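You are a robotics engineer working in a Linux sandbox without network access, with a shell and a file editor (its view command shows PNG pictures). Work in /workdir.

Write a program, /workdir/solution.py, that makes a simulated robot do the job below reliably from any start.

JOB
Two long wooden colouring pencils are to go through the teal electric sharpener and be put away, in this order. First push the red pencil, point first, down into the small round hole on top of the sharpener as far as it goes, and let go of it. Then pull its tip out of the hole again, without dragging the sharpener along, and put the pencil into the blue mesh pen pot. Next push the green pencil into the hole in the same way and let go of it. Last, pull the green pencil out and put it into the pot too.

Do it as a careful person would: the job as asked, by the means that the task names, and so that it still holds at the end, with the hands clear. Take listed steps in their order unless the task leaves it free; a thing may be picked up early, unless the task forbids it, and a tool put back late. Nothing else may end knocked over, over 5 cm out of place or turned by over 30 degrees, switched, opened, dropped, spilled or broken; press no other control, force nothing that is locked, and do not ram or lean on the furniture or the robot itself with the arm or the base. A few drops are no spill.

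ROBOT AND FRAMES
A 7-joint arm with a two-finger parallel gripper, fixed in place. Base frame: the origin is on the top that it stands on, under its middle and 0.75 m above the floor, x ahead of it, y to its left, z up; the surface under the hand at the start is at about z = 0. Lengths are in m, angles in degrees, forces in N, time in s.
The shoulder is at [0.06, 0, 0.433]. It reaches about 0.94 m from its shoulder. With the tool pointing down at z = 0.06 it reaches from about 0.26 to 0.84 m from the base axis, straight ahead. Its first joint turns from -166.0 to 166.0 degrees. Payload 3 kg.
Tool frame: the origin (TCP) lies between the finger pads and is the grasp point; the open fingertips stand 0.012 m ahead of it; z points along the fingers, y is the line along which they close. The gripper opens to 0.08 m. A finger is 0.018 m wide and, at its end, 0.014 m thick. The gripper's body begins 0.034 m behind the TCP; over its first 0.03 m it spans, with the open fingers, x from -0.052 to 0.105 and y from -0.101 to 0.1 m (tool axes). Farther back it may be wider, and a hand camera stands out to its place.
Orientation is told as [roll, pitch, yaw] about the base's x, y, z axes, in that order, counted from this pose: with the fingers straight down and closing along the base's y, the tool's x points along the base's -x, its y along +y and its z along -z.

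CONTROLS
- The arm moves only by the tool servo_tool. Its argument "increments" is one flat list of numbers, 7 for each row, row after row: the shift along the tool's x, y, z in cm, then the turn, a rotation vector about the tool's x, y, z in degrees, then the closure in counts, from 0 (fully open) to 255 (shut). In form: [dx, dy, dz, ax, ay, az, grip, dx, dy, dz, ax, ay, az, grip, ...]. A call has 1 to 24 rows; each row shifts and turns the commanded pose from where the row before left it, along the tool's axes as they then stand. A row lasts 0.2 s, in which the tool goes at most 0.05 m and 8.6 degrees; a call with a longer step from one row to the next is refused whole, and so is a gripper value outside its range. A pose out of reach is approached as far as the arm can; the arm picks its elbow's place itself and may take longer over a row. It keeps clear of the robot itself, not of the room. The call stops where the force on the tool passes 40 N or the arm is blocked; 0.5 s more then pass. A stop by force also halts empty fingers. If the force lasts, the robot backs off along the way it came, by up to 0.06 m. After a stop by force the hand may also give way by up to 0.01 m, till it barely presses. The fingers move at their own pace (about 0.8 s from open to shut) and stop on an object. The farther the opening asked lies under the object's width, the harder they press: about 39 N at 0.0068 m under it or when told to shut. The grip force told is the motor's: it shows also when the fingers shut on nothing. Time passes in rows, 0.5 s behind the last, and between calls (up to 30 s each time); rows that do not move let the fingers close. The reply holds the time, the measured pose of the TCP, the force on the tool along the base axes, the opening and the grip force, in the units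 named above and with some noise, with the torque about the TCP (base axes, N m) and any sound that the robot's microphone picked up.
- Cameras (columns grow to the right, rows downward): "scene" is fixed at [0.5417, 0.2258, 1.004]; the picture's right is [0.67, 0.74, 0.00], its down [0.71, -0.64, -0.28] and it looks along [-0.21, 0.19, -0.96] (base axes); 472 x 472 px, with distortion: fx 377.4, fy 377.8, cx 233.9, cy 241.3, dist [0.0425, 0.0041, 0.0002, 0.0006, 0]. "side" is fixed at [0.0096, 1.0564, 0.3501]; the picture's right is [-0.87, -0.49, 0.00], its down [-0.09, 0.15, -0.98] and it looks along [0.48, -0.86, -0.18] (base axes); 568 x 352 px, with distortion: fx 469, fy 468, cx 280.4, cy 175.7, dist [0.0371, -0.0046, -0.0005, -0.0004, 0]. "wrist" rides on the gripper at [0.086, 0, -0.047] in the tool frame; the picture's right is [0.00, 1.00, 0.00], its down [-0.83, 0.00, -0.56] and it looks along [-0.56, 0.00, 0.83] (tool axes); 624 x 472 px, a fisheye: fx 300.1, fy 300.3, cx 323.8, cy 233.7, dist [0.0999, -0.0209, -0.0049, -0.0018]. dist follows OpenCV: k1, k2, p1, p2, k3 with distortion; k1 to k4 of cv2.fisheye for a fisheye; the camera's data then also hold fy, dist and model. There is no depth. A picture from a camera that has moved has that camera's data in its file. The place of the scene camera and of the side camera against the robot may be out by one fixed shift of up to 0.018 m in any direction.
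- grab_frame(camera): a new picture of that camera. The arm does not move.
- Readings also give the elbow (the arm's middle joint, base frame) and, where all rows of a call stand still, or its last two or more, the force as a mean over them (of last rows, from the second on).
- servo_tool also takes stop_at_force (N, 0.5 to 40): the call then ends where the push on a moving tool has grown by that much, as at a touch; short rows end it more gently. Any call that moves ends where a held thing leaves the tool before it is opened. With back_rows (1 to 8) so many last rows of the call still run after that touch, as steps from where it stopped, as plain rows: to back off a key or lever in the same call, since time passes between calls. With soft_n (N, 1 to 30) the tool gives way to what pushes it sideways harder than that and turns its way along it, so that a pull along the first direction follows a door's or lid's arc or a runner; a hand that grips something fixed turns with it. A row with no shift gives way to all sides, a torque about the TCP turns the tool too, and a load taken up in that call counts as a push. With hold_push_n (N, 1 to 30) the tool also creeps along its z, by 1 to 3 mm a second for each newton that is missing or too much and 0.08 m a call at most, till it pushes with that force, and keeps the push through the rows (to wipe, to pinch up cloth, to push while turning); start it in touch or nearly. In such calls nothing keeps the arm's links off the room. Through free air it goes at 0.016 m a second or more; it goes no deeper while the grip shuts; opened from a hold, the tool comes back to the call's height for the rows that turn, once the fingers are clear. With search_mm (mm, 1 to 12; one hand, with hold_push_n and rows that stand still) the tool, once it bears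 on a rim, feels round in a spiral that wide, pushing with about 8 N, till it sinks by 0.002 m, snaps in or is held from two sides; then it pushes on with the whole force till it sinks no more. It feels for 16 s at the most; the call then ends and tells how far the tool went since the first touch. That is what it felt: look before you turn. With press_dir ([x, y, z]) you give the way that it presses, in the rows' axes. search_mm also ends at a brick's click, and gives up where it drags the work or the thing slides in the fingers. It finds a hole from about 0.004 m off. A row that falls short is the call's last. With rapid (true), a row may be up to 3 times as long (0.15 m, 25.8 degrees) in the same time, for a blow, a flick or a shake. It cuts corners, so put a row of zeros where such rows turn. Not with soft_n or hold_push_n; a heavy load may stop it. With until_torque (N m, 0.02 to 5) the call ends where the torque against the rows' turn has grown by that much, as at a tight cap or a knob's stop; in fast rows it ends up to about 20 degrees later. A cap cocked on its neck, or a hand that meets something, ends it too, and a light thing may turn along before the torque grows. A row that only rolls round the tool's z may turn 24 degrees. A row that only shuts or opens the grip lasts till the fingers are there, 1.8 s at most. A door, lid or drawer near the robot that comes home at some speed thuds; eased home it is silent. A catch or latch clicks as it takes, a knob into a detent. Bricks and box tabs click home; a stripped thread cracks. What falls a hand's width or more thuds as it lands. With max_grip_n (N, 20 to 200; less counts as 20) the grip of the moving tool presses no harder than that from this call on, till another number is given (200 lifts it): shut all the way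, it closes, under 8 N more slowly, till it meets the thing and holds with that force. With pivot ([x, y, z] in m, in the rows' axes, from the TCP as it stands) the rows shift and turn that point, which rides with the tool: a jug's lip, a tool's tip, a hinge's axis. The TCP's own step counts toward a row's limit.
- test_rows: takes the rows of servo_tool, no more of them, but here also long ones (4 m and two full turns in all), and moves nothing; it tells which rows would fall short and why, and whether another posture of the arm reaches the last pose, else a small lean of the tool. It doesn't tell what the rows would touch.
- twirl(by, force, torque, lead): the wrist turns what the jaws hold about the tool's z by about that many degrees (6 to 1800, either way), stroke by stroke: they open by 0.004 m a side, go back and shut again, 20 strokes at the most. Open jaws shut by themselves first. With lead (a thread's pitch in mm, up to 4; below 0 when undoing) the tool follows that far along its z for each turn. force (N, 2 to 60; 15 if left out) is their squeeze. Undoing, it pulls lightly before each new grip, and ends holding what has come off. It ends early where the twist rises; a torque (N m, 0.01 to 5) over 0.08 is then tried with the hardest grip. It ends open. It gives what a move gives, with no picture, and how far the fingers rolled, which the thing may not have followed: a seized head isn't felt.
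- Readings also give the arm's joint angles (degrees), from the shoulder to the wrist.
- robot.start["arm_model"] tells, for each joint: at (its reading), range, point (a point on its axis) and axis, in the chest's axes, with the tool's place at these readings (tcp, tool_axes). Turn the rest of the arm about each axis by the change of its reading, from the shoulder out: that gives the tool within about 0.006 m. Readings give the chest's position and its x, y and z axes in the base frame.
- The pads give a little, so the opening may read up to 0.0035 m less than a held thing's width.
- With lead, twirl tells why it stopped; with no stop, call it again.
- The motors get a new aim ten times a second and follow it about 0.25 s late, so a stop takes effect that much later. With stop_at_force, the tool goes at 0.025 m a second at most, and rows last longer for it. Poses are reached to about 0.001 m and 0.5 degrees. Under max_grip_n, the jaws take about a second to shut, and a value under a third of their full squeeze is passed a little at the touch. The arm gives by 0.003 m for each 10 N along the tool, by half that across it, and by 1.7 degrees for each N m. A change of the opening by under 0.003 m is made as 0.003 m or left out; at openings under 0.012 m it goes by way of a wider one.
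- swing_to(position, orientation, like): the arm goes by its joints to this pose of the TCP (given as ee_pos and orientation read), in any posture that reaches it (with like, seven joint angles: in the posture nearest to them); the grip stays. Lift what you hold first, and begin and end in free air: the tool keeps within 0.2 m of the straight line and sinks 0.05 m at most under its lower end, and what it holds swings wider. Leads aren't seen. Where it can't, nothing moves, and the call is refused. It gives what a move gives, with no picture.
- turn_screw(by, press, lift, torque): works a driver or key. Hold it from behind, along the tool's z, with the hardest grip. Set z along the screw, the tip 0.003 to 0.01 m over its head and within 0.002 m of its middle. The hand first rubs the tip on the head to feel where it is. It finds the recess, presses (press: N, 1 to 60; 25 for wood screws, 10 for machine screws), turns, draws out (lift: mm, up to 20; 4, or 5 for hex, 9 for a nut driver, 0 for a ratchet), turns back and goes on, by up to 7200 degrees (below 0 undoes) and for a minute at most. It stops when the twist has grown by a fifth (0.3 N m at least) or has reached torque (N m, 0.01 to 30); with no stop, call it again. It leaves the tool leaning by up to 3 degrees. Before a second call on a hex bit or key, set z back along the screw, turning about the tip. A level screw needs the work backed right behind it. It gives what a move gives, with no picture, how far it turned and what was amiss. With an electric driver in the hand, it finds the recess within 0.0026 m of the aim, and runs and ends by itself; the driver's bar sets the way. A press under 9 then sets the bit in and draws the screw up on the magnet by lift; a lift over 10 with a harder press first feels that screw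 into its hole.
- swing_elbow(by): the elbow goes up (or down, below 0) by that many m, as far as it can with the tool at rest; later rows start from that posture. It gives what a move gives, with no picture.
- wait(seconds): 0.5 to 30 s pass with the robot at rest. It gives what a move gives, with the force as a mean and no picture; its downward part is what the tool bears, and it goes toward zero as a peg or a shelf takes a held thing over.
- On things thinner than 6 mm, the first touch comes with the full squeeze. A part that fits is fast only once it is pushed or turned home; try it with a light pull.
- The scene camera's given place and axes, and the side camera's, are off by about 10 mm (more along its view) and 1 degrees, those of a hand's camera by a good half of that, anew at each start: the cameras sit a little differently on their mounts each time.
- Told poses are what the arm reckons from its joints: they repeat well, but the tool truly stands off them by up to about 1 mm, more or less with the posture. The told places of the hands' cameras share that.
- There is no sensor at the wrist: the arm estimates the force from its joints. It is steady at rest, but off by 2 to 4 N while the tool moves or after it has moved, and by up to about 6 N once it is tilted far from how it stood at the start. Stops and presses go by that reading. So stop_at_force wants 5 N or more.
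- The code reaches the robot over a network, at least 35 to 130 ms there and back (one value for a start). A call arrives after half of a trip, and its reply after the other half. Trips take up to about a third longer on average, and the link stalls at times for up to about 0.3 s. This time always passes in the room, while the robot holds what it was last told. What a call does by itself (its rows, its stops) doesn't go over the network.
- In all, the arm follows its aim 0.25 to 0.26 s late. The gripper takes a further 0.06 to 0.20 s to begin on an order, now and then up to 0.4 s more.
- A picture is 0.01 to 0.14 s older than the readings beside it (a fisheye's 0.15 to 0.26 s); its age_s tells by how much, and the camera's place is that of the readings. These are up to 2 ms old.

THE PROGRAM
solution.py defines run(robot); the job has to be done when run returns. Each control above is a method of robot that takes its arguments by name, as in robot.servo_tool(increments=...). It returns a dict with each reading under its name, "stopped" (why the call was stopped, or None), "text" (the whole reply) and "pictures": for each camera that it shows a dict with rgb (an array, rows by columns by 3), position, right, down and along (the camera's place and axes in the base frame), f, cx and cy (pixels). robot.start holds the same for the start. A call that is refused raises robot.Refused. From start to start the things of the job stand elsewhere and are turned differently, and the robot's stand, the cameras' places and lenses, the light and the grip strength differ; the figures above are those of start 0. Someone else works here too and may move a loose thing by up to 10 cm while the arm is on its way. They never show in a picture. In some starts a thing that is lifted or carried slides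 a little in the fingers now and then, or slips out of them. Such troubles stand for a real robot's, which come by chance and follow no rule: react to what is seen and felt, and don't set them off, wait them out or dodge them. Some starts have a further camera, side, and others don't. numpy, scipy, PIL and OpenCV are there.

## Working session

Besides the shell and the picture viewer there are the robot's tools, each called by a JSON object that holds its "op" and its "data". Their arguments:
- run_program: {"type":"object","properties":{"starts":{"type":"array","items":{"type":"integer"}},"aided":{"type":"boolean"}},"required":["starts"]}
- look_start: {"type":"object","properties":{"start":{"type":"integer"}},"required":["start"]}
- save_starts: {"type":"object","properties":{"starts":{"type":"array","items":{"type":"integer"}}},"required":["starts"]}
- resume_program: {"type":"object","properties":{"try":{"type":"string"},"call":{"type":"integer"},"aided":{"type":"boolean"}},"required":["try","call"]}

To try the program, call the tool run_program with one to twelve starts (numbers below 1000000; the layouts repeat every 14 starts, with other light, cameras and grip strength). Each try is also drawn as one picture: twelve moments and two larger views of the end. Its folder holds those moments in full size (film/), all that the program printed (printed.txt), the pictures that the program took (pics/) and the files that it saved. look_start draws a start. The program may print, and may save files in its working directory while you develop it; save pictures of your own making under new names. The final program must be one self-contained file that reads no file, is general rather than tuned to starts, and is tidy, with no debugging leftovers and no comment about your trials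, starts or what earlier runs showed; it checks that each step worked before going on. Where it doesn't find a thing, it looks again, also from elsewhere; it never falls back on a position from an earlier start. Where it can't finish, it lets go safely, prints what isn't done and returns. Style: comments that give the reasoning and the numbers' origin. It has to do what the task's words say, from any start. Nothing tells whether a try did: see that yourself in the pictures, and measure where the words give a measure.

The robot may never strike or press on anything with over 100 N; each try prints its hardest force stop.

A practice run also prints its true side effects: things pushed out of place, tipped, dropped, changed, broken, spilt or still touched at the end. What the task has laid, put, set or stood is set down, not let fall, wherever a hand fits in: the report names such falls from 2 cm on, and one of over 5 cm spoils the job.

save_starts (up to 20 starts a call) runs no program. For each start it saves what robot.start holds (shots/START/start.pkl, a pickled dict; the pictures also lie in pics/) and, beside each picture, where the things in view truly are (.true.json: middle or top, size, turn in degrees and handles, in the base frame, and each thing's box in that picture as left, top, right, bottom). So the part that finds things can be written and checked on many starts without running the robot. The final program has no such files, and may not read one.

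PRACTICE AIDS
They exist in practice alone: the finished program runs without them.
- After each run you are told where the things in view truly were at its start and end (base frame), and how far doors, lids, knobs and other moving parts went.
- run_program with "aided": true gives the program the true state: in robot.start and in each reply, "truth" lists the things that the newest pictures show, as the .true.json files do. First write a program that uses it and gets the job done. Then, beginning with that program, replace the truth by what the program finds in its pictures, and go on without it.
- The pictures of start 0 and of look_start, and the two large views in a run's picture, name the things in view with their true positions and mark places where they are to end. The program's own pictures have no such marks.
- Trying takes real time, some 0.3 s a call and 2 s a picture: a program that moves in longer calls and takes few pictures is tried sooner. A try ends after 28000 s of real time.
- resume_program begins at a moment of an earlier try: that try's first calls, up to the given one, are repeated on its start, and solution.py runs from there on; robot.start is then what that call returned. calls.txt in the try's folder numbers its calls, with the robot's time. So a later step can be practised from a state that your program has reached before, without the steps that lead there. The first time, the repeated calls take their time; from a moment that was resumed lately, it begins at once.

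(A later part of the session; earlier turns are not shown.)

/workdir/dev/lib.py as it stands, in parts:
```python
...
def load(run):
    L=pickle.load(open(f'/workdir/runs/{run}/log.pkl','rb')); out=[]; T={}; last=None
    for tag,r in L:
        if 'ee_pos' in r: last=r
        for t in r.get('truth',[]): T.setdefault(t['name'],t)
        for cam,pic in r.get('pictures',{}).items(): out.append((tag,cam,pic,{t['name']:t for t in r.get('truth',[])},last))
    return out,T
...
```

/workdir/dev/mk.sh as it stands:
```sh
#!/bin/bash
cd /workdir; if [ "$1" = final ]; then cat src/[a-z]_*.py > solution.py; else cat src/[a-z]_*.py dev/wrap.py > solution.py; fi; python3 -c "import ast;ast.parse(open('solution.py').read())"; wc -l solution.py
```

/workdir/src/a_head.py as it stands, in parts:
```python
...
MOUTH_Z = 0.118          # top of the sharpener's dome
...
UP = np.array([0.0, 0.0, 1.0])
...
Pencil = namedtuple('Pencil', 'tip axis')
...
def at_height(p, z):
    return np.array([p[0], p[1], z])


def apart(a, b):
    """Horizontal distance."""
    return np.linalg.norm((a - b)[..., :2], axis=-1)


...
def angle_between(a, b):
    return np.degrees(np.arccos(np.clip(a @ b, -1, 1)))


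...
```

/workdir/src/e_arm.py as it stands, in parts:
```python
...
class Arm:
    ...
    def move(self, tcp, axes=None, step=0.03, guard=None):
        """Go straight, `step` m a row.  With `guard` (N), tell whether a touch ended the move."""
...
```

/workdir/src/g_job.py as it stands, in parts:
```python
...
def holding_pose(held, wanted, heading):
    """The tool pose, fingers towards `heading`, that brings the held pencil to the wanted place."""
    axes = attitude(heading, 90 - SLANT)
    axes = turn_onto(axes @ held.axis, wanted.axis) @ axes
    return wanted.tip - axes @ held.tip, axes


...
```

```bash
cd /workdir; cat src/g_job.py
```

```text
# ---------------------------------------------------------------- the job

def holding_pose(held, wanted, heading):
    """The tool pose, fingers towards `heading`, that brings the held pencil to the wanted place."""
    axes = attitude(heading, 90 - SLANT)
    axes = turn_onto(axes @ held.axis, wanted.axis) @ axes
    return wanted.tip - axes @ held.tip, axes


def lookout_pose(target, heading):
    """Short of the target and a little to the robot's side of it, with the camera facing it."""
    across = level(heading + 90)
    inward = across if across @ target < 0 else -across
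    return at_height(target - 0.14 * level(heading) + 0.06 * inward, TRAVEL_Z), attitude(heading, 54)


class Job:
    """The steps of the job, and what is known of its progress."""
    PICK_OPENING = 0.026        # 9 mm to spare on each side of a pencil
    # The best hold: near the back end, so the hand stays above the pot and what is in it,
    # yet with enough of that end left for the camera to measure.
    BEST_AXIS = np.array([np.cos(np.radians(SLANT)), 0, -np.sin(np.radians(SLANT))])
    BEST_HOLD = Pencil([0, 0, 0.003] - 0.14 * BEST_AXIS, BEST_AXIS)

    def __init__(self, robot):
        self.arm = Arm(robot)
        self.sharpened = set()
        self.desk = self.lamp = None
        self.setbacks, self.sightings = 0, []
        pictures = robot.start['pictures']
        self.overviews = [View(pictures['scene'])]
        first = [*self.overviews, View(pictures['wrist'])]
        seen = [p for p in (find(first, self.arm.tcp, 0.7) for find in (find_mouth, find_pot)) if p is not None]
        # Look round the middle of the arm's reach, on the side where the things are.
        self.centre = 0.55 * level(azimuth_of(sum(seen) if seen else self.arm.tcp))

    # ---- looking

    def survey(self):
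        """Look at the desk from three sides; after a setback, from three other ones."""
        arm = self.arm
        self.desk = None
        arm.rise()
        if not arm.held:
            arm.set_jaws(0.08)
        arm.move(at_height(arm.tcp, SURVEY_Z))
        views = []
        # The hand leans differently in the three, or the camera's height on its mount would not show.
        sides = ((100, 190, 280), (320, 230, 135))[self.setbacks % 2]
        for side, lean, out in zip(sides, (0, 40, 5), (0.085, -0.05, 0.085)):
            heading = azimuth_of(self.centre) + side
            arm.swing(at_height(self.centre + out * level(heading), SURVEY_Z), attitude(heading, lean))
            views.append(arm.look())
        if len(arm.mount.views) < 3:
            arm.mount.learn(views)
        self.desk = Desk(views, self.centre)
        if self.lamp is None:
            self.look_for_lamp(self.desk.mouth)

    def look_for_lamp(self, mouth):
        """The lamp may hang close to the sharpener, and only views from well above it show its head."""
        outward = azimuth_of(mouth)
        views = []
        for back, aside in ((0.2, 0), (0.04, 0.08), (0.04, -0.08)):
            tcp = at_height(mouth - back * level(outward) + aside * level(outward + 90), 0.62)
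            self.arm.swing(tcp, attitude(outward, 28))
            views.append(self.arm.look())
        self.lamp = cKDTree(find_lamp(views, mouth))
        self.overviews += views
        self.arm.swing(at_height(self.centre, SURVEY_Z), attitude(outward, 28))

    def look_closer(self, spot):
        """Two views straight down on a spot."""
        # By the arm's model this pose is in reach from 0.5 to 0.9 m out with the hand
        # turned outward, and from 0.2 to 0.7 m with the hand turned across the arm.
        outward, distance = azimuth_of(spot), np.clip(np.linalg.norm(spot[:2]), 0.3, 0.88)
        heading = outward if distance > 0.6 else outward - 90
        over = distance * level(outward) - 0.045 * level(heading) + SURVEY_Z * UP
        views = []
        for aside in (-0.05, 0.05):
            self.arm.swing(over + aside * level(heading + 90), attitude(heading, CAMERA_LEAN))
            views.append(self.arm.look())
        return views

    def find_on_desk(self, colour):
        """The lying pencil.  Where the survey shows it faintly or in part, each likely spot gets a closer look."""
        spots = likely_spots(self.desk.views, colour, self.centre, Desk.HALF)
        pencil = find_lying(self.desk.views, colour, spots)
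        while pencil is None and spots:
            middle = spots[0][0]
            spots = [spot for spot in spots if apart(spot[0], middle) > 0.1]
            views = self.look_closer(middle)
            pencil = find_lying(views, colour, likely_spots(views, colour, middle, 0.15))
        if pencil is None:
            raise Setback('the pencil is not seen')
        return pencil

    def is_in_pot(self, colour):
        """Where the survey does not show the pencil in the pot, two views from right above have their say."""
        desk = self.desk
        return colour in desk.potted or bool(find_potted(desk.views + self.look_closer(desk.pot), colour, desk.pot))

    def check_unmoved(self, view, near):
        """The plan holds only while the sharpener and the pot stand where they stood."""
        for name, find, known in (('sharpener', find_mouth, self.desk.mouth), ('pot', find_pot, self.desk.pot)):
            found = find([view], near, 0.17)
            if found is None or apart(found, near) > 0.2:       # the hand reaches no farther from its TCP
                continue
            # One slanting view can mislead.  So a sighting that the next survey has not borne out counts no more.
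            if all(apart(found, place) > 0.02 for place in [known, *self.sightings]):
                self.sightings.append(found)
                raise Setback(f'the {name} seems to have been moved')

    def look_at_held(self, colour):
        """A new picture; it also tells how the pencil sits in the fingers by now."""
        arm = self.arm
        view = arm.look()
        held = measure_held(view, colour, arm.tcp, arm.axes, arm.held)
        if held is None:
            raise Setback('the pencil is not seen in the fingers')
        arm.held = held
        view.blank(Pencil(arm.tcp + arm.axes @ held.tip, arm.axes @ held.axis))
        if not self.fit_for_work(colour):
            raise Setback('the pencil has slid too far in the fingers')
        return view

    def look_ahead(self, name, find, known, heading):
        """On the way to the sharpener or the pot: where it stands now, seen clear of fingers and pencil."""
        arm = self.arm
        arm.rise()
        arm.swing(*lookout_pose(known, heading))
        view = arm.look()
        arm.mount.learn([view])
        found = find([view], known, 0.13)
        if found is None or apart(found, known) > 0.012:
            raise Setback(f'the {name} is no longer where it was')
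        return found

    # ---- planning

    def least_stick_out(self, colour):
        """Over the pot, or next to a pencil in it, the hand has to be higher than over the sharpener."""
        return 0.125 if colour in self.sharpened or self.desk.potted else 0.095

    def fit_for_work(self, colour):
        """Turned too far in the fingers, the pencil hides its own point from the camera."""
        held = self.arm.held
        slant = np.degrees(np.arctan2(-held.axis[2], held.axis[0]))
        return (-4 < slant < (30 if colour in self.sharpened else 23)
                and self.least_stick_out(colour) - 0.012 < stick_out(held) < LENGTH - 0.01)

    def choose(self, options, margin=0.015, wariness=200):
        """The cheapest option (cost, choice, tool poses, further points) with clear, reachable poses.

        Each mm by which the hand comes nearer than `margin` to a thing costs 10; with all
        of the hand where no picture has shown free air, it would cost `wariness`.  The hand
        comes and goes from above, so it keeps away from all that is under the lamp, too.
        """
        rated = []
        for cost, choice, poses, points in options:
            hand = np.vstack([hand_points(*pose, self.PICK_OPENING) for pose in poses])
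            room = self.desk.clearance(np.vstack([hand, *points]))
            off_lamp = self.lamp.query(hand[:, :2], distance_upper_bound=0.1)[0].min()
            if room > margin / 5 and off_lamp > 0.015:
                cost += 10000 * max(margin - room, 0) + 3000 * max(0.1 - off_lamp, 0)
                cost += wariness * self.desk.doubt(hand[hand[:, 2] > 0.03], self.overviews)
                rated.append((cost, choice, poses))
        for _, choice, poses in sorted(rated, key=lambda option: option[0]):
            if all(self.arm.kinematics.posture(at_height(tcp, z), axes) is not None
                   for tcp, axes in poses for z in {tcp[2], TRAVEL_Z}):
                return choice
        raise Setback('there is no clear way for the hand')

    def grasp_pose(self, pencil, out, way):
        """Fingertips on the desk, `out` from the point; the camera over the back end if `way` is 1."""
        axes = attitude(azimuth_of(way * pencil.axis), -SLANT)
        height = 0.012 * np.cos(np.radians(SLANT)) + 0.009 * np.sin(np.radians(SLANT))   # fingertip's corner
        return at_height(pencil.tip + out * pencil.axis + 0.002 * way * pencil.axis, height), axes

    def plan_grasp(self, colour, pencil, ways=(1, -1)):
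        """Where along the pencil to take it, and which way round.

        The gripper is 0.2 m wide and comes down to 4 cm above the desk.  Where that rules out
        a hold fit for the work, any other hold serves to take the pencil to a roomier place.
        """
        def option(out, way):
            tcp, axes = self.grasp_pose(pencil, out, way)
            feet = lattice([-0.01, 0, 0.01], [-0.028, -0.02, -0.012, 0.012, 0.02, 0.028], [0.012]) @ axes.T + tcp
            final = way == 1 and self.least_stick_out(colour) - 1e-6 < out < 0.146
            # Costs are in mm of distance from the ideal hold; laying the pencil down counts as 80.
            cost = 1000 * abs(out - 0.135) if final else 80 + 200 * abs(out - LENGTH / 2)
            cost += 300 * np.mean(~self.desk.shown('desk', feet * [1, 1, 0], 0.4))
            return cost, (out, way), [(tcp, axes)], []

        options = (option(out, way) for way in ways for out in np.arange(0.03, 0.161, 0.005))
        return self.choose(options, margin=0.025, wariness=1000)

    def headings(self, target):
        """Headings for the level hand, with their costs."""
        # The wrist is farthest from its limits about 55 degrees off the arm; a setback varies that.
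        best = (55, 40, 70)[self.setbacks % 3]
        bearing = azimuth_of(target - self.arm.kinematics.points[1])
        return [(bearing + side * off, abs(off - best) + 10 * (side > 0))
                for side in (-1, 1) for off in range(25, 101, 15)]

    def heading_at_sharpener(self, held):
        """From which side the hand can hold the pencil over the hole, push it home and back away."""
        mouth = self.desk.mouth
        bottom = mouth - BORE_DEPTH * UP

        def option(heading, cost):
            tips = mouth + 0.06 * UP, bottom, bottom - 0.06 * level(heading)
            poses = [holding_pose(held, Pencil(tip, UP), heading) for tip in tips]
            return cost, heading, [lookout_pose(mouth, heading), *poses], []

        return self.choose(option(*pair) for pair in self.headings(mouth))

    # ---- on the desk

    def touch_desk(self, tcp, axes):
        """Lower the hand from nearby till it touches the desk, which should be with the TCP at `tcp`."""
        arm = self.arm
        if arm.move(tcp + 0.004 * UP, axes, step=0.005, guard=10) and arm.tcp[2] > tcp[2] + 0.007:
            raise Setback('something is in the way above the desk')
        for _ in range(3):      # the force reading is rough: a stop that comes too high is tried again
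            arm.move(at_height(tcp, tcp[2] - 0.003), step=0.0005, guard=5)
            if arm.tcp[2] < tcp[2] + 0.002:
                break

    def pick_up(self, colour):
        """Take the pencil from the desk, looking again at three heights on the way down."""
        arm = self.arm
        pencil = self.find_on_desk(colour)
        out, way = self.plan_grasp(colour, pencil)

        def still_there(found):
            if found is None or apart(found.tip, pencil.tip) > 0.02:
                raise Setback('the pencil is no longer where it was')
            return found

        axes = attitude(azimuth_of(way * pencil.axis), CAMERA_LEAN)
        arm.travel(at_height(pencil.tip + (LENGTH / 2 - 0.045 * way) * pencil.axis, 0.23), axes)
        view = arm.look()
        arm.mount.learn([view])
        middle = pencil.tip + LENGTH / 2 * pencil.axis
        pencil = still_there(measure_lying(view, colour, middle, azimuth_of(pencil.axis)))
        self.check_unmoved(view, pencil.tip + out * pencil.axis)
        out, way = self.plan_grasp(colour, pencil, [way])
        tcp, axes = self.grasp_pose(pencil, out, way)

        arm.move(at_height(tcp, 0.18), axes)
        view = arm.look()
        still_there(follow_lying(view, colour, pencil))
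        self.check_unmoved(view, tcp)
        arm.set_jaws(self.PICK_OPENING)
        if arm.move(at_height(tcp, 0.07), axes, guard=10):
            raise Setback('something is in the way above the pencil')
        pencil = still_there(follow_lying(arm.look(), colour, pencil))
        self.touch_desk(*self.grasp_pose(pencil, out, way))
        arm.grip(pencil)
        arm.move(arm.tcp + 0.02 * UP, step=0.005)

    def lay_down(self):
        """Set the held pencil down where the hand has room all along it."""
        arm, held = self.arm, self.arm.held
        way = np.sign(held.axis[0])
        # The hand may tip no further than at a pick, or its camera would touch the desk.
        slant = np.clip(np.degrees(np.arcsin(-way * held.axis[2])), -SLANT, SLANT)

        def option(cost, pencil):
            axes = attitude(azimuth_of(way * pencil.axis), -slant)
            ends = np.array([held.tip, held.tip + LENGTH * held.axis]) @ axes.T
            lowest = min(ends[:, 2].min() - PENCIL_R, hand_points(0, axes, 0)[:, 2].min())
            pose = at_height(pencil.tip - ends[0], -lowest), axes
            return cost, pose, [pose, self.grasp_pose(pencil, 0.135, 1)], []

        tcp, axes = self.choose((option(*place) for place in self.desk.bare_places()), margin=0.035, wariness=1000)
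        arm.travel(at_height(tcp, 0.2), axes)
        self.check_unmoved(arm.look(), tcp)
        arm.move(tcp + 0.05 * UP, axes)
        self.touch_desk(tcp, axes)
        arm.set_jaws(self.PICK_OPENING)
        arm.move(arm.tcp + 0.02 * UP, step=0.01)

    # ---- at the sharpener

    def find_mouth_again(self, views):
        """From close by, where fingers and pencil cover much of the funnel, and at times all of it."""
        known = self.desk.mouth
        mouth = find_mouth(views, known, 0, hidden=4)
        if mouth is not None and apart(mouth, known) < 0.006:
            self.desk.mouth = mouth
        elif (share(views, 'teal', disc(known, 0.006), 0.15) > 0.3              # dome in place of the hole
              or share(views, 'yellow', disc(known, 0.02), 0.45) > 0.15):       # desk in place of the dome
            raise Setback('the sharpener is no longer where it was')
        return self.desk.mouth

    def aim_at_mouth(self, colour, heading):
        """Bring the pencil upright over the funnel, by pictures that show both."""
        arm = self.arm
        gap = 0.06
        for _ in range(6):
            view = self.look_at_held(colour)
            mouth = self.find_mouth_again([view])
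            miss = apart(arm.tcp + arm.axes @ arm.held.tip, mouth)
            upright = angle_between(arm.axes @ arm.held.axis, UP) < 2
            if gap < 0.02 and miss < 0.0013 and upright:        # the bore leaves 1.3 mm of play
                return
            if miss < 0.008:
                gap = 0.015
            arm.move(*holding_pose(arm.held, Pencil(mouth + gap * UP, UP), heading), step=0.015)
        if gap > 0.02 or miss > 0.003:      # the funnel still takes up that much
            raise Setback('the point does not settle over the hole')

    def push_in(self, colour):
        """Push the pencil to the bottom of the hole and let go of it.  Returns the hand's heading."""
        arm = self.arm
        heading = self.heading_at_sharpener(arm.held)
        self.desk.mouth = self.look_ahead('sharpener', find_mouth, self.desk.mouth, heading)
        arm.move(*holding_pose(arm.held, Pencil(self.desk.mouth + 0.06 * UP, UP), heading))
        self.aim_at_mouth(colour, heading)

        aim, axes = arm.tcp, arm.axes

        def sunk(depth):
            """The TCP's place with the point that deep in the hole."""
            return at_height(aim, MOUTH_Z - depth - (axes @ arm.held.tip)[2])

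        if arm.move(sunk(0.01), axes, step=0.003, guard=12) and arm.tcp[2] > sunk(0.005)[2]:
            raise Setback('the point has missed the hole')
        # Some 20 mm down, the shaft's shoulder may catch on the bore's edge.  A slow push of
        # about 10 N gets it past; failing that, it is tried again a little to each side.
        for aside in (0 * UP, *(0.0012 * level(heading + np.arange(0, 360, 90)))):
            arm.move(sunk(0.013) + aside, axes, step=0.003, guard=12)
            arm.move(sunk(BORE_DEPTH - 0.006) + aside, axes, step=0.001, guard=16)
            if arm.tcp[2] < sunk(BORE_DEPTH - 0.009)[2]:
                break
        else:
            raise Setback('the pencil did not go into the hole')
        if not arm.move(arm.tcp - 0.022 * UP, step=0.001, guard=10):
            raise Setback('the bottom of the hole was not felt')
        arm.set_jaws(0.07)
        return heading

    def look_at_standing(self, colour, heading, travel):
        """Measure the free-standing pencil from two places just behind it."""
        arm = self.arm
        tcp, axes = holding_pose(self.BEST_HOLD, Pencil(self.desk.mouth - BORE_DEPTH * UP, UP), heading)
        behind = tcp - 0.05 * level(heading) + 0.03 * UP
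        if travel:
            self.desk.mouth = self.look_ahead('sharpener', find_mouth, self.desk.mouth, heading)
            arm.move(behind + 0.03 * UP - 0.03 * level(heading), axes)
        else:
            arm.move(arm.tcp - 0.04 * level(heading))
        views = []
        for side in (-0.025, 0.025):
            arm.move(behind + side * axes[:, 1], axes)
            views.append(arm.look())
        pencil = find_standing(views, colour, self.find_mouth_again(views))
        if pencil is None:
            raise Setback('the pencil does not stand in the sharpener')
        return pencil

    def pull_out(self, colour, pencil, heading):
        """Take the standing pencil and draw it out along its own line."""
        arm = self.arm
        # The pencil leans as far as the bore allows.  Pushed any further, it would lever the
        # sharpener over, so the fingers meet where they bring it part of the way upright.
        across = level(heading + 90)
        axis = unit(pencil.axis - 0.4 * (pencil.axis @ across) * across)
        throat = pencil.tip + 0.025 * pencil.axis
        pencil = Pencil(throat - 0.025 * axis, axis)
        tcp, axes = holding_pose(self.BEST_HOLD, pencil, heading)
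        arm.move(tcp - 0.04 * axes[:, 2], axes)
        arm.move(tcp, axes, step=0.015)
        arm.grip(pencil)
        # It comes out freely; any pull worth the name would be lifting the sharpener.
        if arm.move(arm.tcp + (BORE_DEPTH + 0.02) * axis, step=0.004, guard=12):
            arm.set_jaws(0.07)
            raise Setback('the pencil is stuck in the sharpener')
        self.find_mouth_again([self.look_at_held(colour)])
        arm.move(*lookout_pose(self.desk.mouth, heading))       # back the way it came, before any swing

    # ---- at the pot

    def put_away(self, colour):
        """Stand the pencil on the pot's floor, leaning a little, so that it settles away from the hand."""
        arm, desk = self.arm, self.desk

        def standing(heading, lean, aside, height=0.0):
            """The point stays near the pot's middle line, where an error in the hold matters least."""
            axis = np.cos(np.radians(lean)) * UP + np.sin(np.radians(lean)) * level(heading)
            foot = desk.pot + aside * level(heading + 90) - 0.005 * level(heading)
            return Pencil(foot + (POT_FLOOR + height) * UP, axis)

        def option(cost, heading, lean, aside):
            pencil = standing(heading, lean, aside)
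            # All that the pencil passes through on its way down has to be clear as well.
            along_and_up = lattice(np.arange(0.01, LENGTH, 0.005), np.arange(0, 0.1, 0.005))
            swept = pencil.tip + along_and_up @ [pencil.axis, UP]
            poses = [lookout_pose(desk.pot, heading), holding_pose(arm.held, pencil, heading)]
            return cost, (heading, lean, aside), poses, [swept]

        choice = self.choose(option(cost + 2 * (14 - lean) + 500 * abs(aside), heading, lean, aside)
                             for heading, cost in self.headings(desk.pot)
                             for lean in (14, 8) for aside in (0, -0.017, 0.017))
        heading = choice[0]
        desk.pot = self.look_ahead('pot', find_pot, desk.pot, heading)
        self.look_at_held(colour)

        def look_down():
            if pot_has_moved(self.look_at_held(colour), desk.pot):
                raise Setback('the pot is no longer where it was')

        for height in (0.18, 0.11):     # clear of a pencil in the pot, then just above the rim
            arm.move(*holding_pose(arm.held, standing(*choice, height), heading))
            look_down()
        tcp, axes = holding_pose(arm.held, standing(*choice), heading)
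        arm.move(tcp + 0.11 * UP, axes)
        if arm.move(tcp + 0.012 * UP, axes, step=0.005, guard=7) and arm.tcp[2] > tcp[2] + 0.018:
            raise Setback('the pencil met something on its way into the pot')
        arm.move(tcp - 0.005 * UP, axes, step=0.001, guard=5)       # till the point rests on the floor
        look_down()
        arm.set_jaws(self.PICK_OPENING)
        arm.move(arm.tcp - 0.05 * axes[:, 2] + 0.02 * UP, step=0.015)

    # ---- the whole

    def advance(self, colour):
        """Carry on with this pencil from wherever it is."""
        arm, desk = self.arm, self.desk
        if not arm.held and find_standing(desk.views, colour, desk.mouth):
            heading = self.heading_at_sharpener(self.BEST_HOLD)
            self.pull_out(colour, self.look_at_standing(colour, heading, travel=True), heading)
        elif not arm.held:
            self.pick_up(colour)
        if not self.fit_for_work(colour):
            self.lay_down()
            return
        if colour not in self.sharpened:
            heading = self.push_in(colour)
            pencil = self.look_at_standing(colour, heading, travel=False)
            # Caught by its shoulder it would stand 19 mm higher; the pictures are good to some 8 mm.
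            if pencil.tip[2] < MOUTH_Z - BORE_DEPTH + 0.013:
                self.sharpened.add(colour)
            self.pull_out(colour, pencil, heading)
        if colour not in self.sharpened:
            raise Setback('the pencil stood short of the bottom')
        self.put_away(colour)

    def finish(self, colour):
        """Work at this pencil till a look from above shows it in the pot.  Tells whether it got there."""
        for _ in range(12):     # two or three rounds do when nothing goes wrong
            try:
                if self.desk is None:
                    self.survey()
                if colour in self.sharpened and not self.arm.held and self.is_in_pot(colour):
                    return True
                self.advance(colour)
            except Setback as setback:
                print(f'{colour} pencil: {setback}')
                self.setbacks += 1
            self.desk = None
            if self.arm.knocks > 1:     # something unseen is in the way: do not keep running into it
                break
        return False

    def withdraw(self):
        """Leave nothing in the fingers, and the hand clear of everything."""
        arm = self.arm
        with suppress(Setback):
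            if arm.held:
                self.survey()
                self.lay_down()
        with suppress(Setback):
            if arm.held:        # no better place is known: down till it rests on something
                arm.move(at_height(arm.tcp, 0), step=0.005, guard=7)
                arm.set_jaws(self.PICK_OPENING)
        with suppress(Setback):
            arm.rise()


def run(robot):
    job = Job(robot)
    potted = list(takewhile(job.finish, COLOURS))
    job.withdraw()
    for colour in COLOURS:
        if colour not in job.sharpened:
            print(f'Not done: the {colour} pencil has not been through the sharpener.')
        if colour not in potted:
            print(f'Not done: the {colour} pencil is not in the pot.')
    if job.sharpened == set(potted) == set(COLOURS):
        print('Both pencils have been through the sharpener and stand in the pot.')
```

```bash
cd /workdir; cat dev/wrap.py | head -150; cat dev/pic.py; ls runs | tail -60; cat runs/026_start16965/printed.txt | head -80
```

```text
# ======== development wrapper (not part of the final program)
import time, pickle, sys, traceback, functools
_run = run
class _Spy:
    def __init__(s, robot):
        s.r = robot; s.start = robot.start; s.Refused = robot.Refused; s.log = [('start', robot.start)]; s.n = 0
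    def __getattr__(s, name):
        def call(**kw):
            rep = getattr(s.r, name)(**kw); s.n += 1
            st = [f.name for f in traceback.extract_stack() if f.name in _STEPS]
            tag = '/'.join(st[-2:]) + ':' + name
            s.log.append((tag, rep))
            if 'ee_pos' in rep and name != 'wait':
                print(' ', s.n, tag, rep['clock'], rep['ee_pos'], rep['orientation'], 'F', rep['wrist_force'], 'w', rep['width'], (rep['stopped'] or '')[:110], [l for l in rep['text'].split('\n') if 'sound' in l or 'hear' in l or 'micro' in l] or '')
            return rep
        return call
_STEPS = set('look_closer survey look_for_lamp look_ahead pick_up lay_down push_in aim_at_mouth look_at_standing pull_out put_away touch_desk withdraw'.split())
def _fmt(x):
    if isinstance(x, Pencil): return 'P(%.1f %.1f %.1f | %.3f %.3f %.3f)' % (*x.tip * 1000, *x.axis)
    if isinstance(x, np.ndarray): return str(x.round(4)).replace('\n', '')
    if isinstance(x, (tuple, list)): return '(' + ','.join(map(_fmt, x)) + ')'
    return '%.3f' % x if isinstance(x, float) else str(x)
def _trace(f):
    @functools.wraps(f)
    def g(*a, **k):
        t = time.process_time(); r = f(*a, **k)
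        print('    >', f.__name__, [x for x in a if isinstance(x, str)] or '', _fmt(r), '%.1fs' % (time.process_time() - t)); return r
    return g
def run(robot):
    out = sys.stdout; sys.stdout = open('out.txt', 'w', buffering=1)
    G = globals()
    for n in 'share find_mouth find_pot find_lying measure_lying follow_lying measure_held find_standing find_potted'.split(): G[n] = _trace(G[n])
    for c, n in ((Job, 'choose'), ): setattr(c, n, _trace(getattr(c, n)))
    _l = Mount.learn
    def learn(s, v): _l(s, v); print('    > mount', (s.error[:3]*1000).round(1), np.degrees(s.error[3:]).round(2), len(s.views), len(s.pairs))
    Mount.learn = learn
    spy = _Spy(robot)
    try: _run(spy)
    except Exception: traceback.print_exc(file=sys.stdout)
    finally:
        pickle.dump(spy.log, open('log.pkl', 'wb')); sys.stdout.close(); sys.stdout = out
        print(''.join(l for l in open('out.txt') if l[0] != ' ')[-900:], 'calls', spy.n)
import sys,pickle,cv2,numpy as np
# pic.py run cols scale call...   (wrist picture taken at or after that call)
run,cols,sc=sys.argv[1],int(sys.argv[2]),float(sys.argv[3]); L=pickle.load(open(f'/workdir/runs/{run}/log.pkl','rb')); ims=[]
for a in sys.argv[4:]:
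    i=int(a)
    while 'wrist' not in L[i][1].get('pictures',{}): i+=1
    im=cv2.resize(L[i][1]['pictures']['wrist']['rgb'][...,::-1].copy(),None,fx=sc,fy=sc,interpolation=cv2.INTER_AREA if sc<1 else cv2.INTER_CUBIC); cv2.putText(im,str(i),(5,20),0,0.7,(0,0,255),2); ims.append(im)
while len(ims)%cols: ims.append(0*ims[0])
cv2.imwrite('/workdir/dev/s.png',np.vstack([np.hstack(ims[k:k+cols]) for k in range(0,len(ims),cols)]))
017_start10
017_start13
017_start2
017_start4
017_start5
017_start6
017_start8
017_start9
018_start28
018_start29
018_start30
018_start31
018_start32
018_start33
018_start34
018_start35
018_start37
018_start38
018_start39
018_start50
019_start40
019_start41
019_start42
019_start43
019_start44
019_start45
019_start46
019_start47
019_start48
019_start50
019_start64
019_start78
020_start11305
020_start12720
020_start1400
020_start14135
020_start15550
020_start16965
020_start2815
020_start4230
020_start5645
020_start7060
020_start8475
020_start9890
026_start14135
026_start16965
026_start20011
026_start20016
026_start20057
026_start20063
026_start20065
026_start20076
026_start20085
026_start20089
026_start20090
026_start20093
027_start14135
028_start20076
028_start20085
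028_start9890
Both pencils have been through the sharpener and stand in the pot.
 calls 231
```

```bash
cd /workdir; grep -n -E "aim_at_mouth|measure_held|find_mouth" runs/026_start16965/out.txt | cut -c1-170 | sed -n 1,120p
```

```text
1:    > find_mouth  [0.545  0.2487 0.118 ] 0.4s
9:    > find_mouth  [0.5496 0.2666 0.118 ] 0.2s
27:    > find_mouth  [0.5527 0.2652 0.118 ] 0.0s
32:    > find_mouth  None 0.0s
45:    > find_mouth  None 0.0s
58:    > find_mouth  [0.5521 0.2649 0.118 ] 0.2s
72:    > find_mouth  None 0.0s
77:    > find_mouth  None 0.0s
90:    > find_mouth  [0.5531 0.2646 0.118 ] 0.0s
92:    > measure_held ['red'] P(-130.1 0.0 38.3 | 0.978 0.000 -0.208) 0.0s
93:    > find_mouth  [0.5531 0.2646 0.118 ] 0.0s
94:  81 push_in/aim_at_mouth:servo_tool 143.3 [0.544, 0.2691, 0.2681] [-0.1, 78.4, 153.1] F [-1.9, -2.1, -0.8] w 0.007  
95:    > measure_held ['red'] P(-132.2 -0.6 33.7 | 0.985 0.000 -0.174) 0.0s
96:    > find_mouth  [0.5531 0.2646 0.118 ] 0.0s
97:  84 push_in/aim_at_mouth:servo_tool 145.3 [0.5439, 0.2688, 0.2686] [0.6, 79.8, 153.8] F [-2.2, -1.7, -1.5] w 0.007  
98:    > measure_held ['red'] P(-130.3 0.4 38.0 | 0.979 0.000 -0.205) 0.0s
99:    > find_mouth  [0.5531 0.2644 0.118 ] 0.0s
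100:  87 push_in/aim_at_mouth:servo_tool 147.2 [0.5436, 0.2691, 0.2685] [-0.5, 78.0, 152.8] F [-1.5, -2.2, -1.2] w 0.007  
101:    > measure_held ['red'] P(-131.4 -0.1 36.2 | 0.981 0.000 -0.192) 0.0s
102:    > find_mouth  [0.5531 0.2644 0.118 ] 0.0s
103:  90 push_in/aim_at_mouth:servo_tool 149.2 [0.5438, 0.2687, 0.2687] [1.5, 79.0, 155.2] F [-2.0, -2.1, -0.5] w 0.007  
104:    > measure_held ['red'] P(-130.3 -0.0 38.2 | 0.978 0.000 -0.207) 0.0s
105:    > find_mouth  [0.5536 0.2644 0.118 ] 0.0s
106:  93 push_in/aim_at_mouth:servo_tool 151.1 [0.5443, 0.2697, 0.2687] [-0.4, 78.2, 152.5] F [-2.5, -1.8, -1.4] w 0.007  
107:    > measure_held ['red'] P(-131.5 -0.1 35.4 | 0.983 0.000 -0.186) 0.0s
108:    > find_mouth  [0.5534 0.2644 0.118 ] 0.0s
109:  96 push_in/aim_at_mouth:servo_tool 153.0 [0.5442, 0.269, 0.2681] [-0.7, 79.3, 152.7] F [-2.7, -2.3, -1.1] w 0.007  
118:    > find_mouth  [0.5531 0.2646 0.118 ] 0.0s
124:    > measure_held ['red'] P(-138.9 -0.1 31.2 | 0.979 0.000 -0.204) 0.0s
125:    > find_mouth  [0.5531 0.2646 0.118 ] 0.0s
131:    > measure_held ['red'] P(-138.4 0.6 32.6 | 0.977 0.000 -0.214) 0.0s
133:    > measure_held ['red'] P(-138.2 0.2 32.9 | 0.976 0.000 -0.216) 0.0s
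135:    > measure_held ['red'] P(-138.2 0.1 32.9 | 0.976 0.000 -0.216) 0.0s
139:    > measure_held ['red'] P(-138.0 0.4 33.4 | 0.975 0.000 -0.220) 0.0s
148:    > find_mouth  [0.5524 0.2646 0.118 ] 0.2s
162:    > find_mouth  None 0.0s
167:    > find_mouth  None 0.0s
180:    > find_mouth  [0.5529 0.2649 0.118 ] 0.0s
182:    > measure_held ['green'] P(-130.6 0.0 37.7 | 0.979 0.000 -0.203) 0.0s
183:    > find_mouth  [0.5526 0.2649 0.118 ] 0.0s
184:  168 push_in/aim_at_mouth:servo_tool 263.0 [0.5434, 0.2698, 0.269] [0.1, 78.2, 153.4] F [-1.7, -1.5, -1.1] w 0.007  
185:    > measure_held ['green'] P(-130.6 -0.1 36.8 | 0.980 0.000 -0.197) 0.0s
186:    > find_mouth  [0.5534 0.2646 0.118 ] 0.0s
187:  171 push_in/aim_at_mouth:servo_tool 264.9 [0.5442, 0.269, 0.268] [1.0, 78.6, 154.3] F [-1.8, -1.4, -1.4] w 0.007  
188:    > measure_held ['green'] P(-130.7 0.0 37.6 | 0.979 0.000 -0.203) 0.0s
189:    > find_mouth  [0.5529 0.2646 0.118 ] 0.0s
190:  174 push_in/aim_at_mouth:servo_tool 266.9 [0.5436, 0.2695, 0.2686] [0.4, 78.3, 153.4] F [-1.9, -1.7, -2.2] w 0.007  
191:    > measure_held ['green'] P(-130.9 0.0 36.6 | 0.981 0.000 -0.195) 0.0s
192:    > find_mouth  [0.5531 0.2646 0.118 ] 0.0s
193:  177 push_in/aim_at_mouth:servo_tool 268.8 [0.5436, 0.2695, 0.2685] [-1.0, 79.0, 152.1] F [-1.9, -0.6, -2.8] w 0.007  
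194:    > measure_held ['green'] P(-130.4 0.0 37.8 | 0.979 0.000 -0.204) 0.0s
195:    > find_mouth  [0.5529 0.2646 0.118 ] 0.0s
196:  180 push_in/aim_at_mouth:servo_tool 270.7 [0.5435, 0.2691, 0.2685] [0.5, 78.3, 154.0] F [-1.6, -0.7, -2.3] w 0.007  
197:    > measure_held ['green'] P(-131.1 -0.1 36.5 | 0.981 0.000 -0.194) 0.0s
198:    > find_mouth  [0.5529 0.2646 0.118 ] 0.0s
207:    > find_mouth  [0.5529 0.2646 0.118 ] 0.0s
213:    > measure_held ['green'] P(-138.8 -0.3 32.4 | 0.978 0.000 -0.208) 0.0s
214:    > find_mouth  [0.5531 0.2646 0.118 ] 0.0s
220:    > measure_held ['green'] P(-138.8 -0.3 33.0 | 0.977 0.000 -0.212) 0.0s
222:    > measure_held ['green'] P(-138.5 -0.2 33.0 | 0.977 0.000 -0.212) 0.0s
224:    > measure_held ['green'] P(-138.8 -0.4 33.0 | 0.977 0.000 -0.212) 0.0s
228:    > measure_held ['green'] P(-136.6 -0.7 37.0 | 0.971 0.000 -0.240) 0.0s
237:    > find_mouth  [0.5524 0.2649 0.118 ] 0.2s
```

```bash
cd /workdir; cat > dev/x4.py <<'E'
import pickle,cv2,numpy as np
L=pickle.load(open('/workdir/runs/026_start16965/log.pkl','rb')); ims=[]
for a in (79,82,85,88,91,94):
    i=a
    while 'wrist' not in L[i][1].get('pictures',{}) or not L[i][0].endswith('grab_frame'): i+=1
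    im=L[i][1]['pictures']['wrist']['rgb'][...,::-1].copy()
    c=cv2.resize(im[290:430,254:394],None,fx=3,fy=3,interpolation=cv2.INTER_CUBIC); cv2.putText(c,str(i),(5,20),0,0.7,(0,0,255),2); ims.append(c)
cv2.imwrite('dev/s.png',np.vstack([np.hstack(ims[:3]),np.hstack(ims[3:])]))
E
python3 dev/x4.py
```

```text
(no output)
```

View /workdir/dev/s.png

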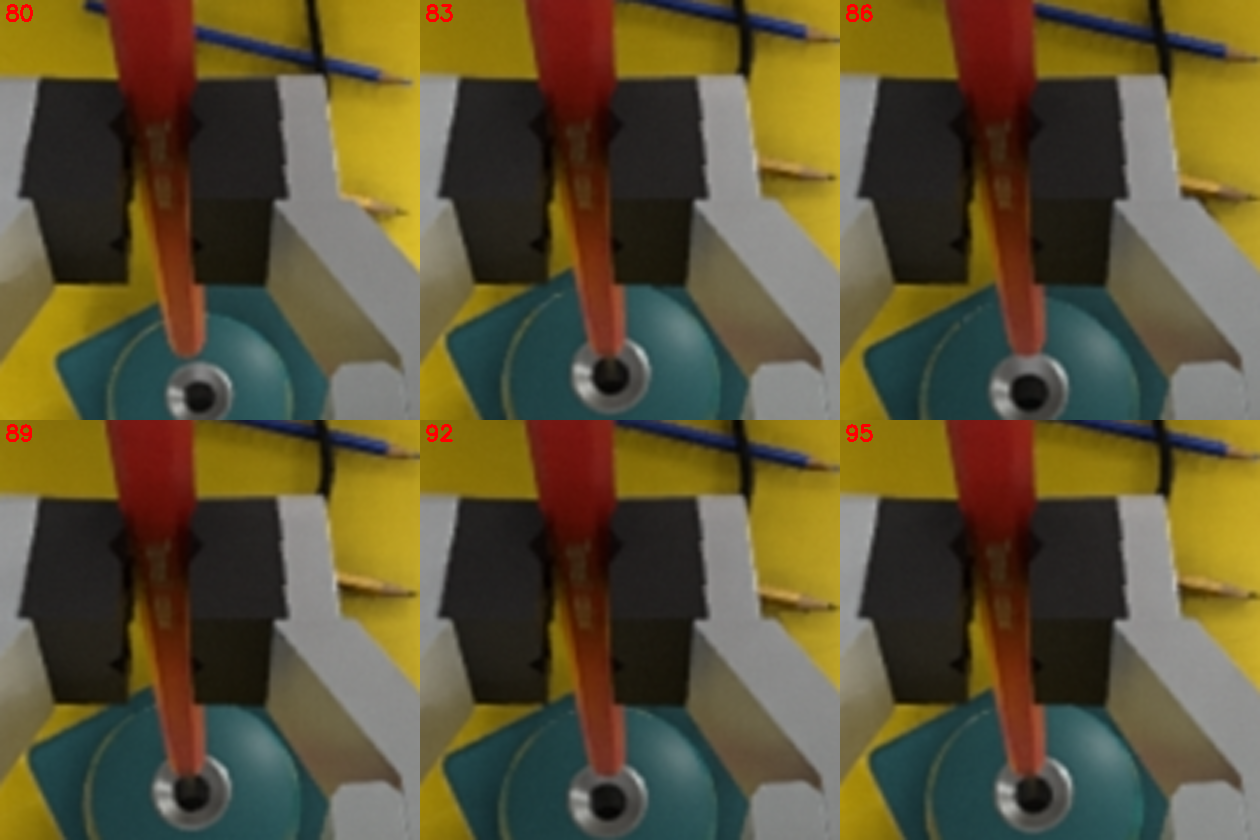

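```bash
cd /workdir; python3 - <<'E'
p='src/g_job.py'; s=open(p).read()
old='''            miss = apart(arm.tcp + arm.axes @ arm.held.tip, mouth)
            upright = angle_between(arm.axes @ arm.held.axis, UP) < 2
            if gap < 0.02 and miss < 0.0013 and upright:        # the bore leaves 1.3 mm of play
                return
            if miss < 0.008:
                gap = 0.015
            arm.move(*holding_pose(arm.held, Pencil(mouth + gap * UP, UP), heading), step=0.015)
        if gap > 0.02 or miss > 0.003:      # the funnel still takes up that much
'''
new='''            point = arm.tcp + arm.axes @ arm.held.tip
            miss, upright = apart(point, mouth), angle_between(arm.axes @ arm.held.axis, UP) < 2
            if gap < 0.02 and miss < 0.0013 and upright:        # the bore leaves 1.3 mm of play
                return
            # Against the dark bore the paint can look a little longer than against the bright funnel.
            # So that the aim does not swing between the two, the last few mm are made by halves.
            aim = (mouth + point) / 2 if gap < 0.02 and miss < 0.006 else mouth
            if miss < 0.008:
                gap = 0.015
            arm.move(*holding_pose(arm.held, Pencil(at_height(aim, MOUTH_Z + gap), UP), heading), step=0.015)
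        if gap > 0.02 or miss > 0.004:      # the funnel still takes up that much
'''
assert old in s; open(p,'w').write(s.replace(old,new))
E
dev/mk.sh; cat dev/depth.py dev/moves.py
```

```text
1305 solution.py
from lib import *
import sys
for run in sys.argv[1:]:
    L=pickle.load(open(f'/workdir/runs/{run}/log.pkl','rb')); out=[]; k=0
    for i,(tag,r) in enumerate(L):
        if tag.endswith('look_at_standing:grab_frame'):
            k+=1
            if k%2: continue
            for t in r['truth']:
                if 'colouring' in t['name'] and t['centre'][2]>.14: out.append('%d %s foot %.3f tilt %d'%(i,t['name'][:5],t['foot_top_z'][0],t['tilt']))
    print(run,out)
import sys,pickle,numpy as np
for run in sys.argv[1:]:
    L=pickle.load(open(f'/workdir/runs/{run}/log.pkl','rb')); last=None; P={}
    for i,(tag,r) in enumerate(L):
        if 'ee_pos' in r: last=r
        for t in r.get('truth',[]):
            n=t['name']
            if n in('pen pot',"sharpener's mouth"):
                c=np.array(t.get('centre',t.get('top')))
                if n in P and np.linalg.norm(c-P[n][0])>0.0025: print(run[4:],n,'calls',P[n][1],'->',i,tag[:30],last['clock'],P[n][0],c)
                P[n]=(c,i)
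```

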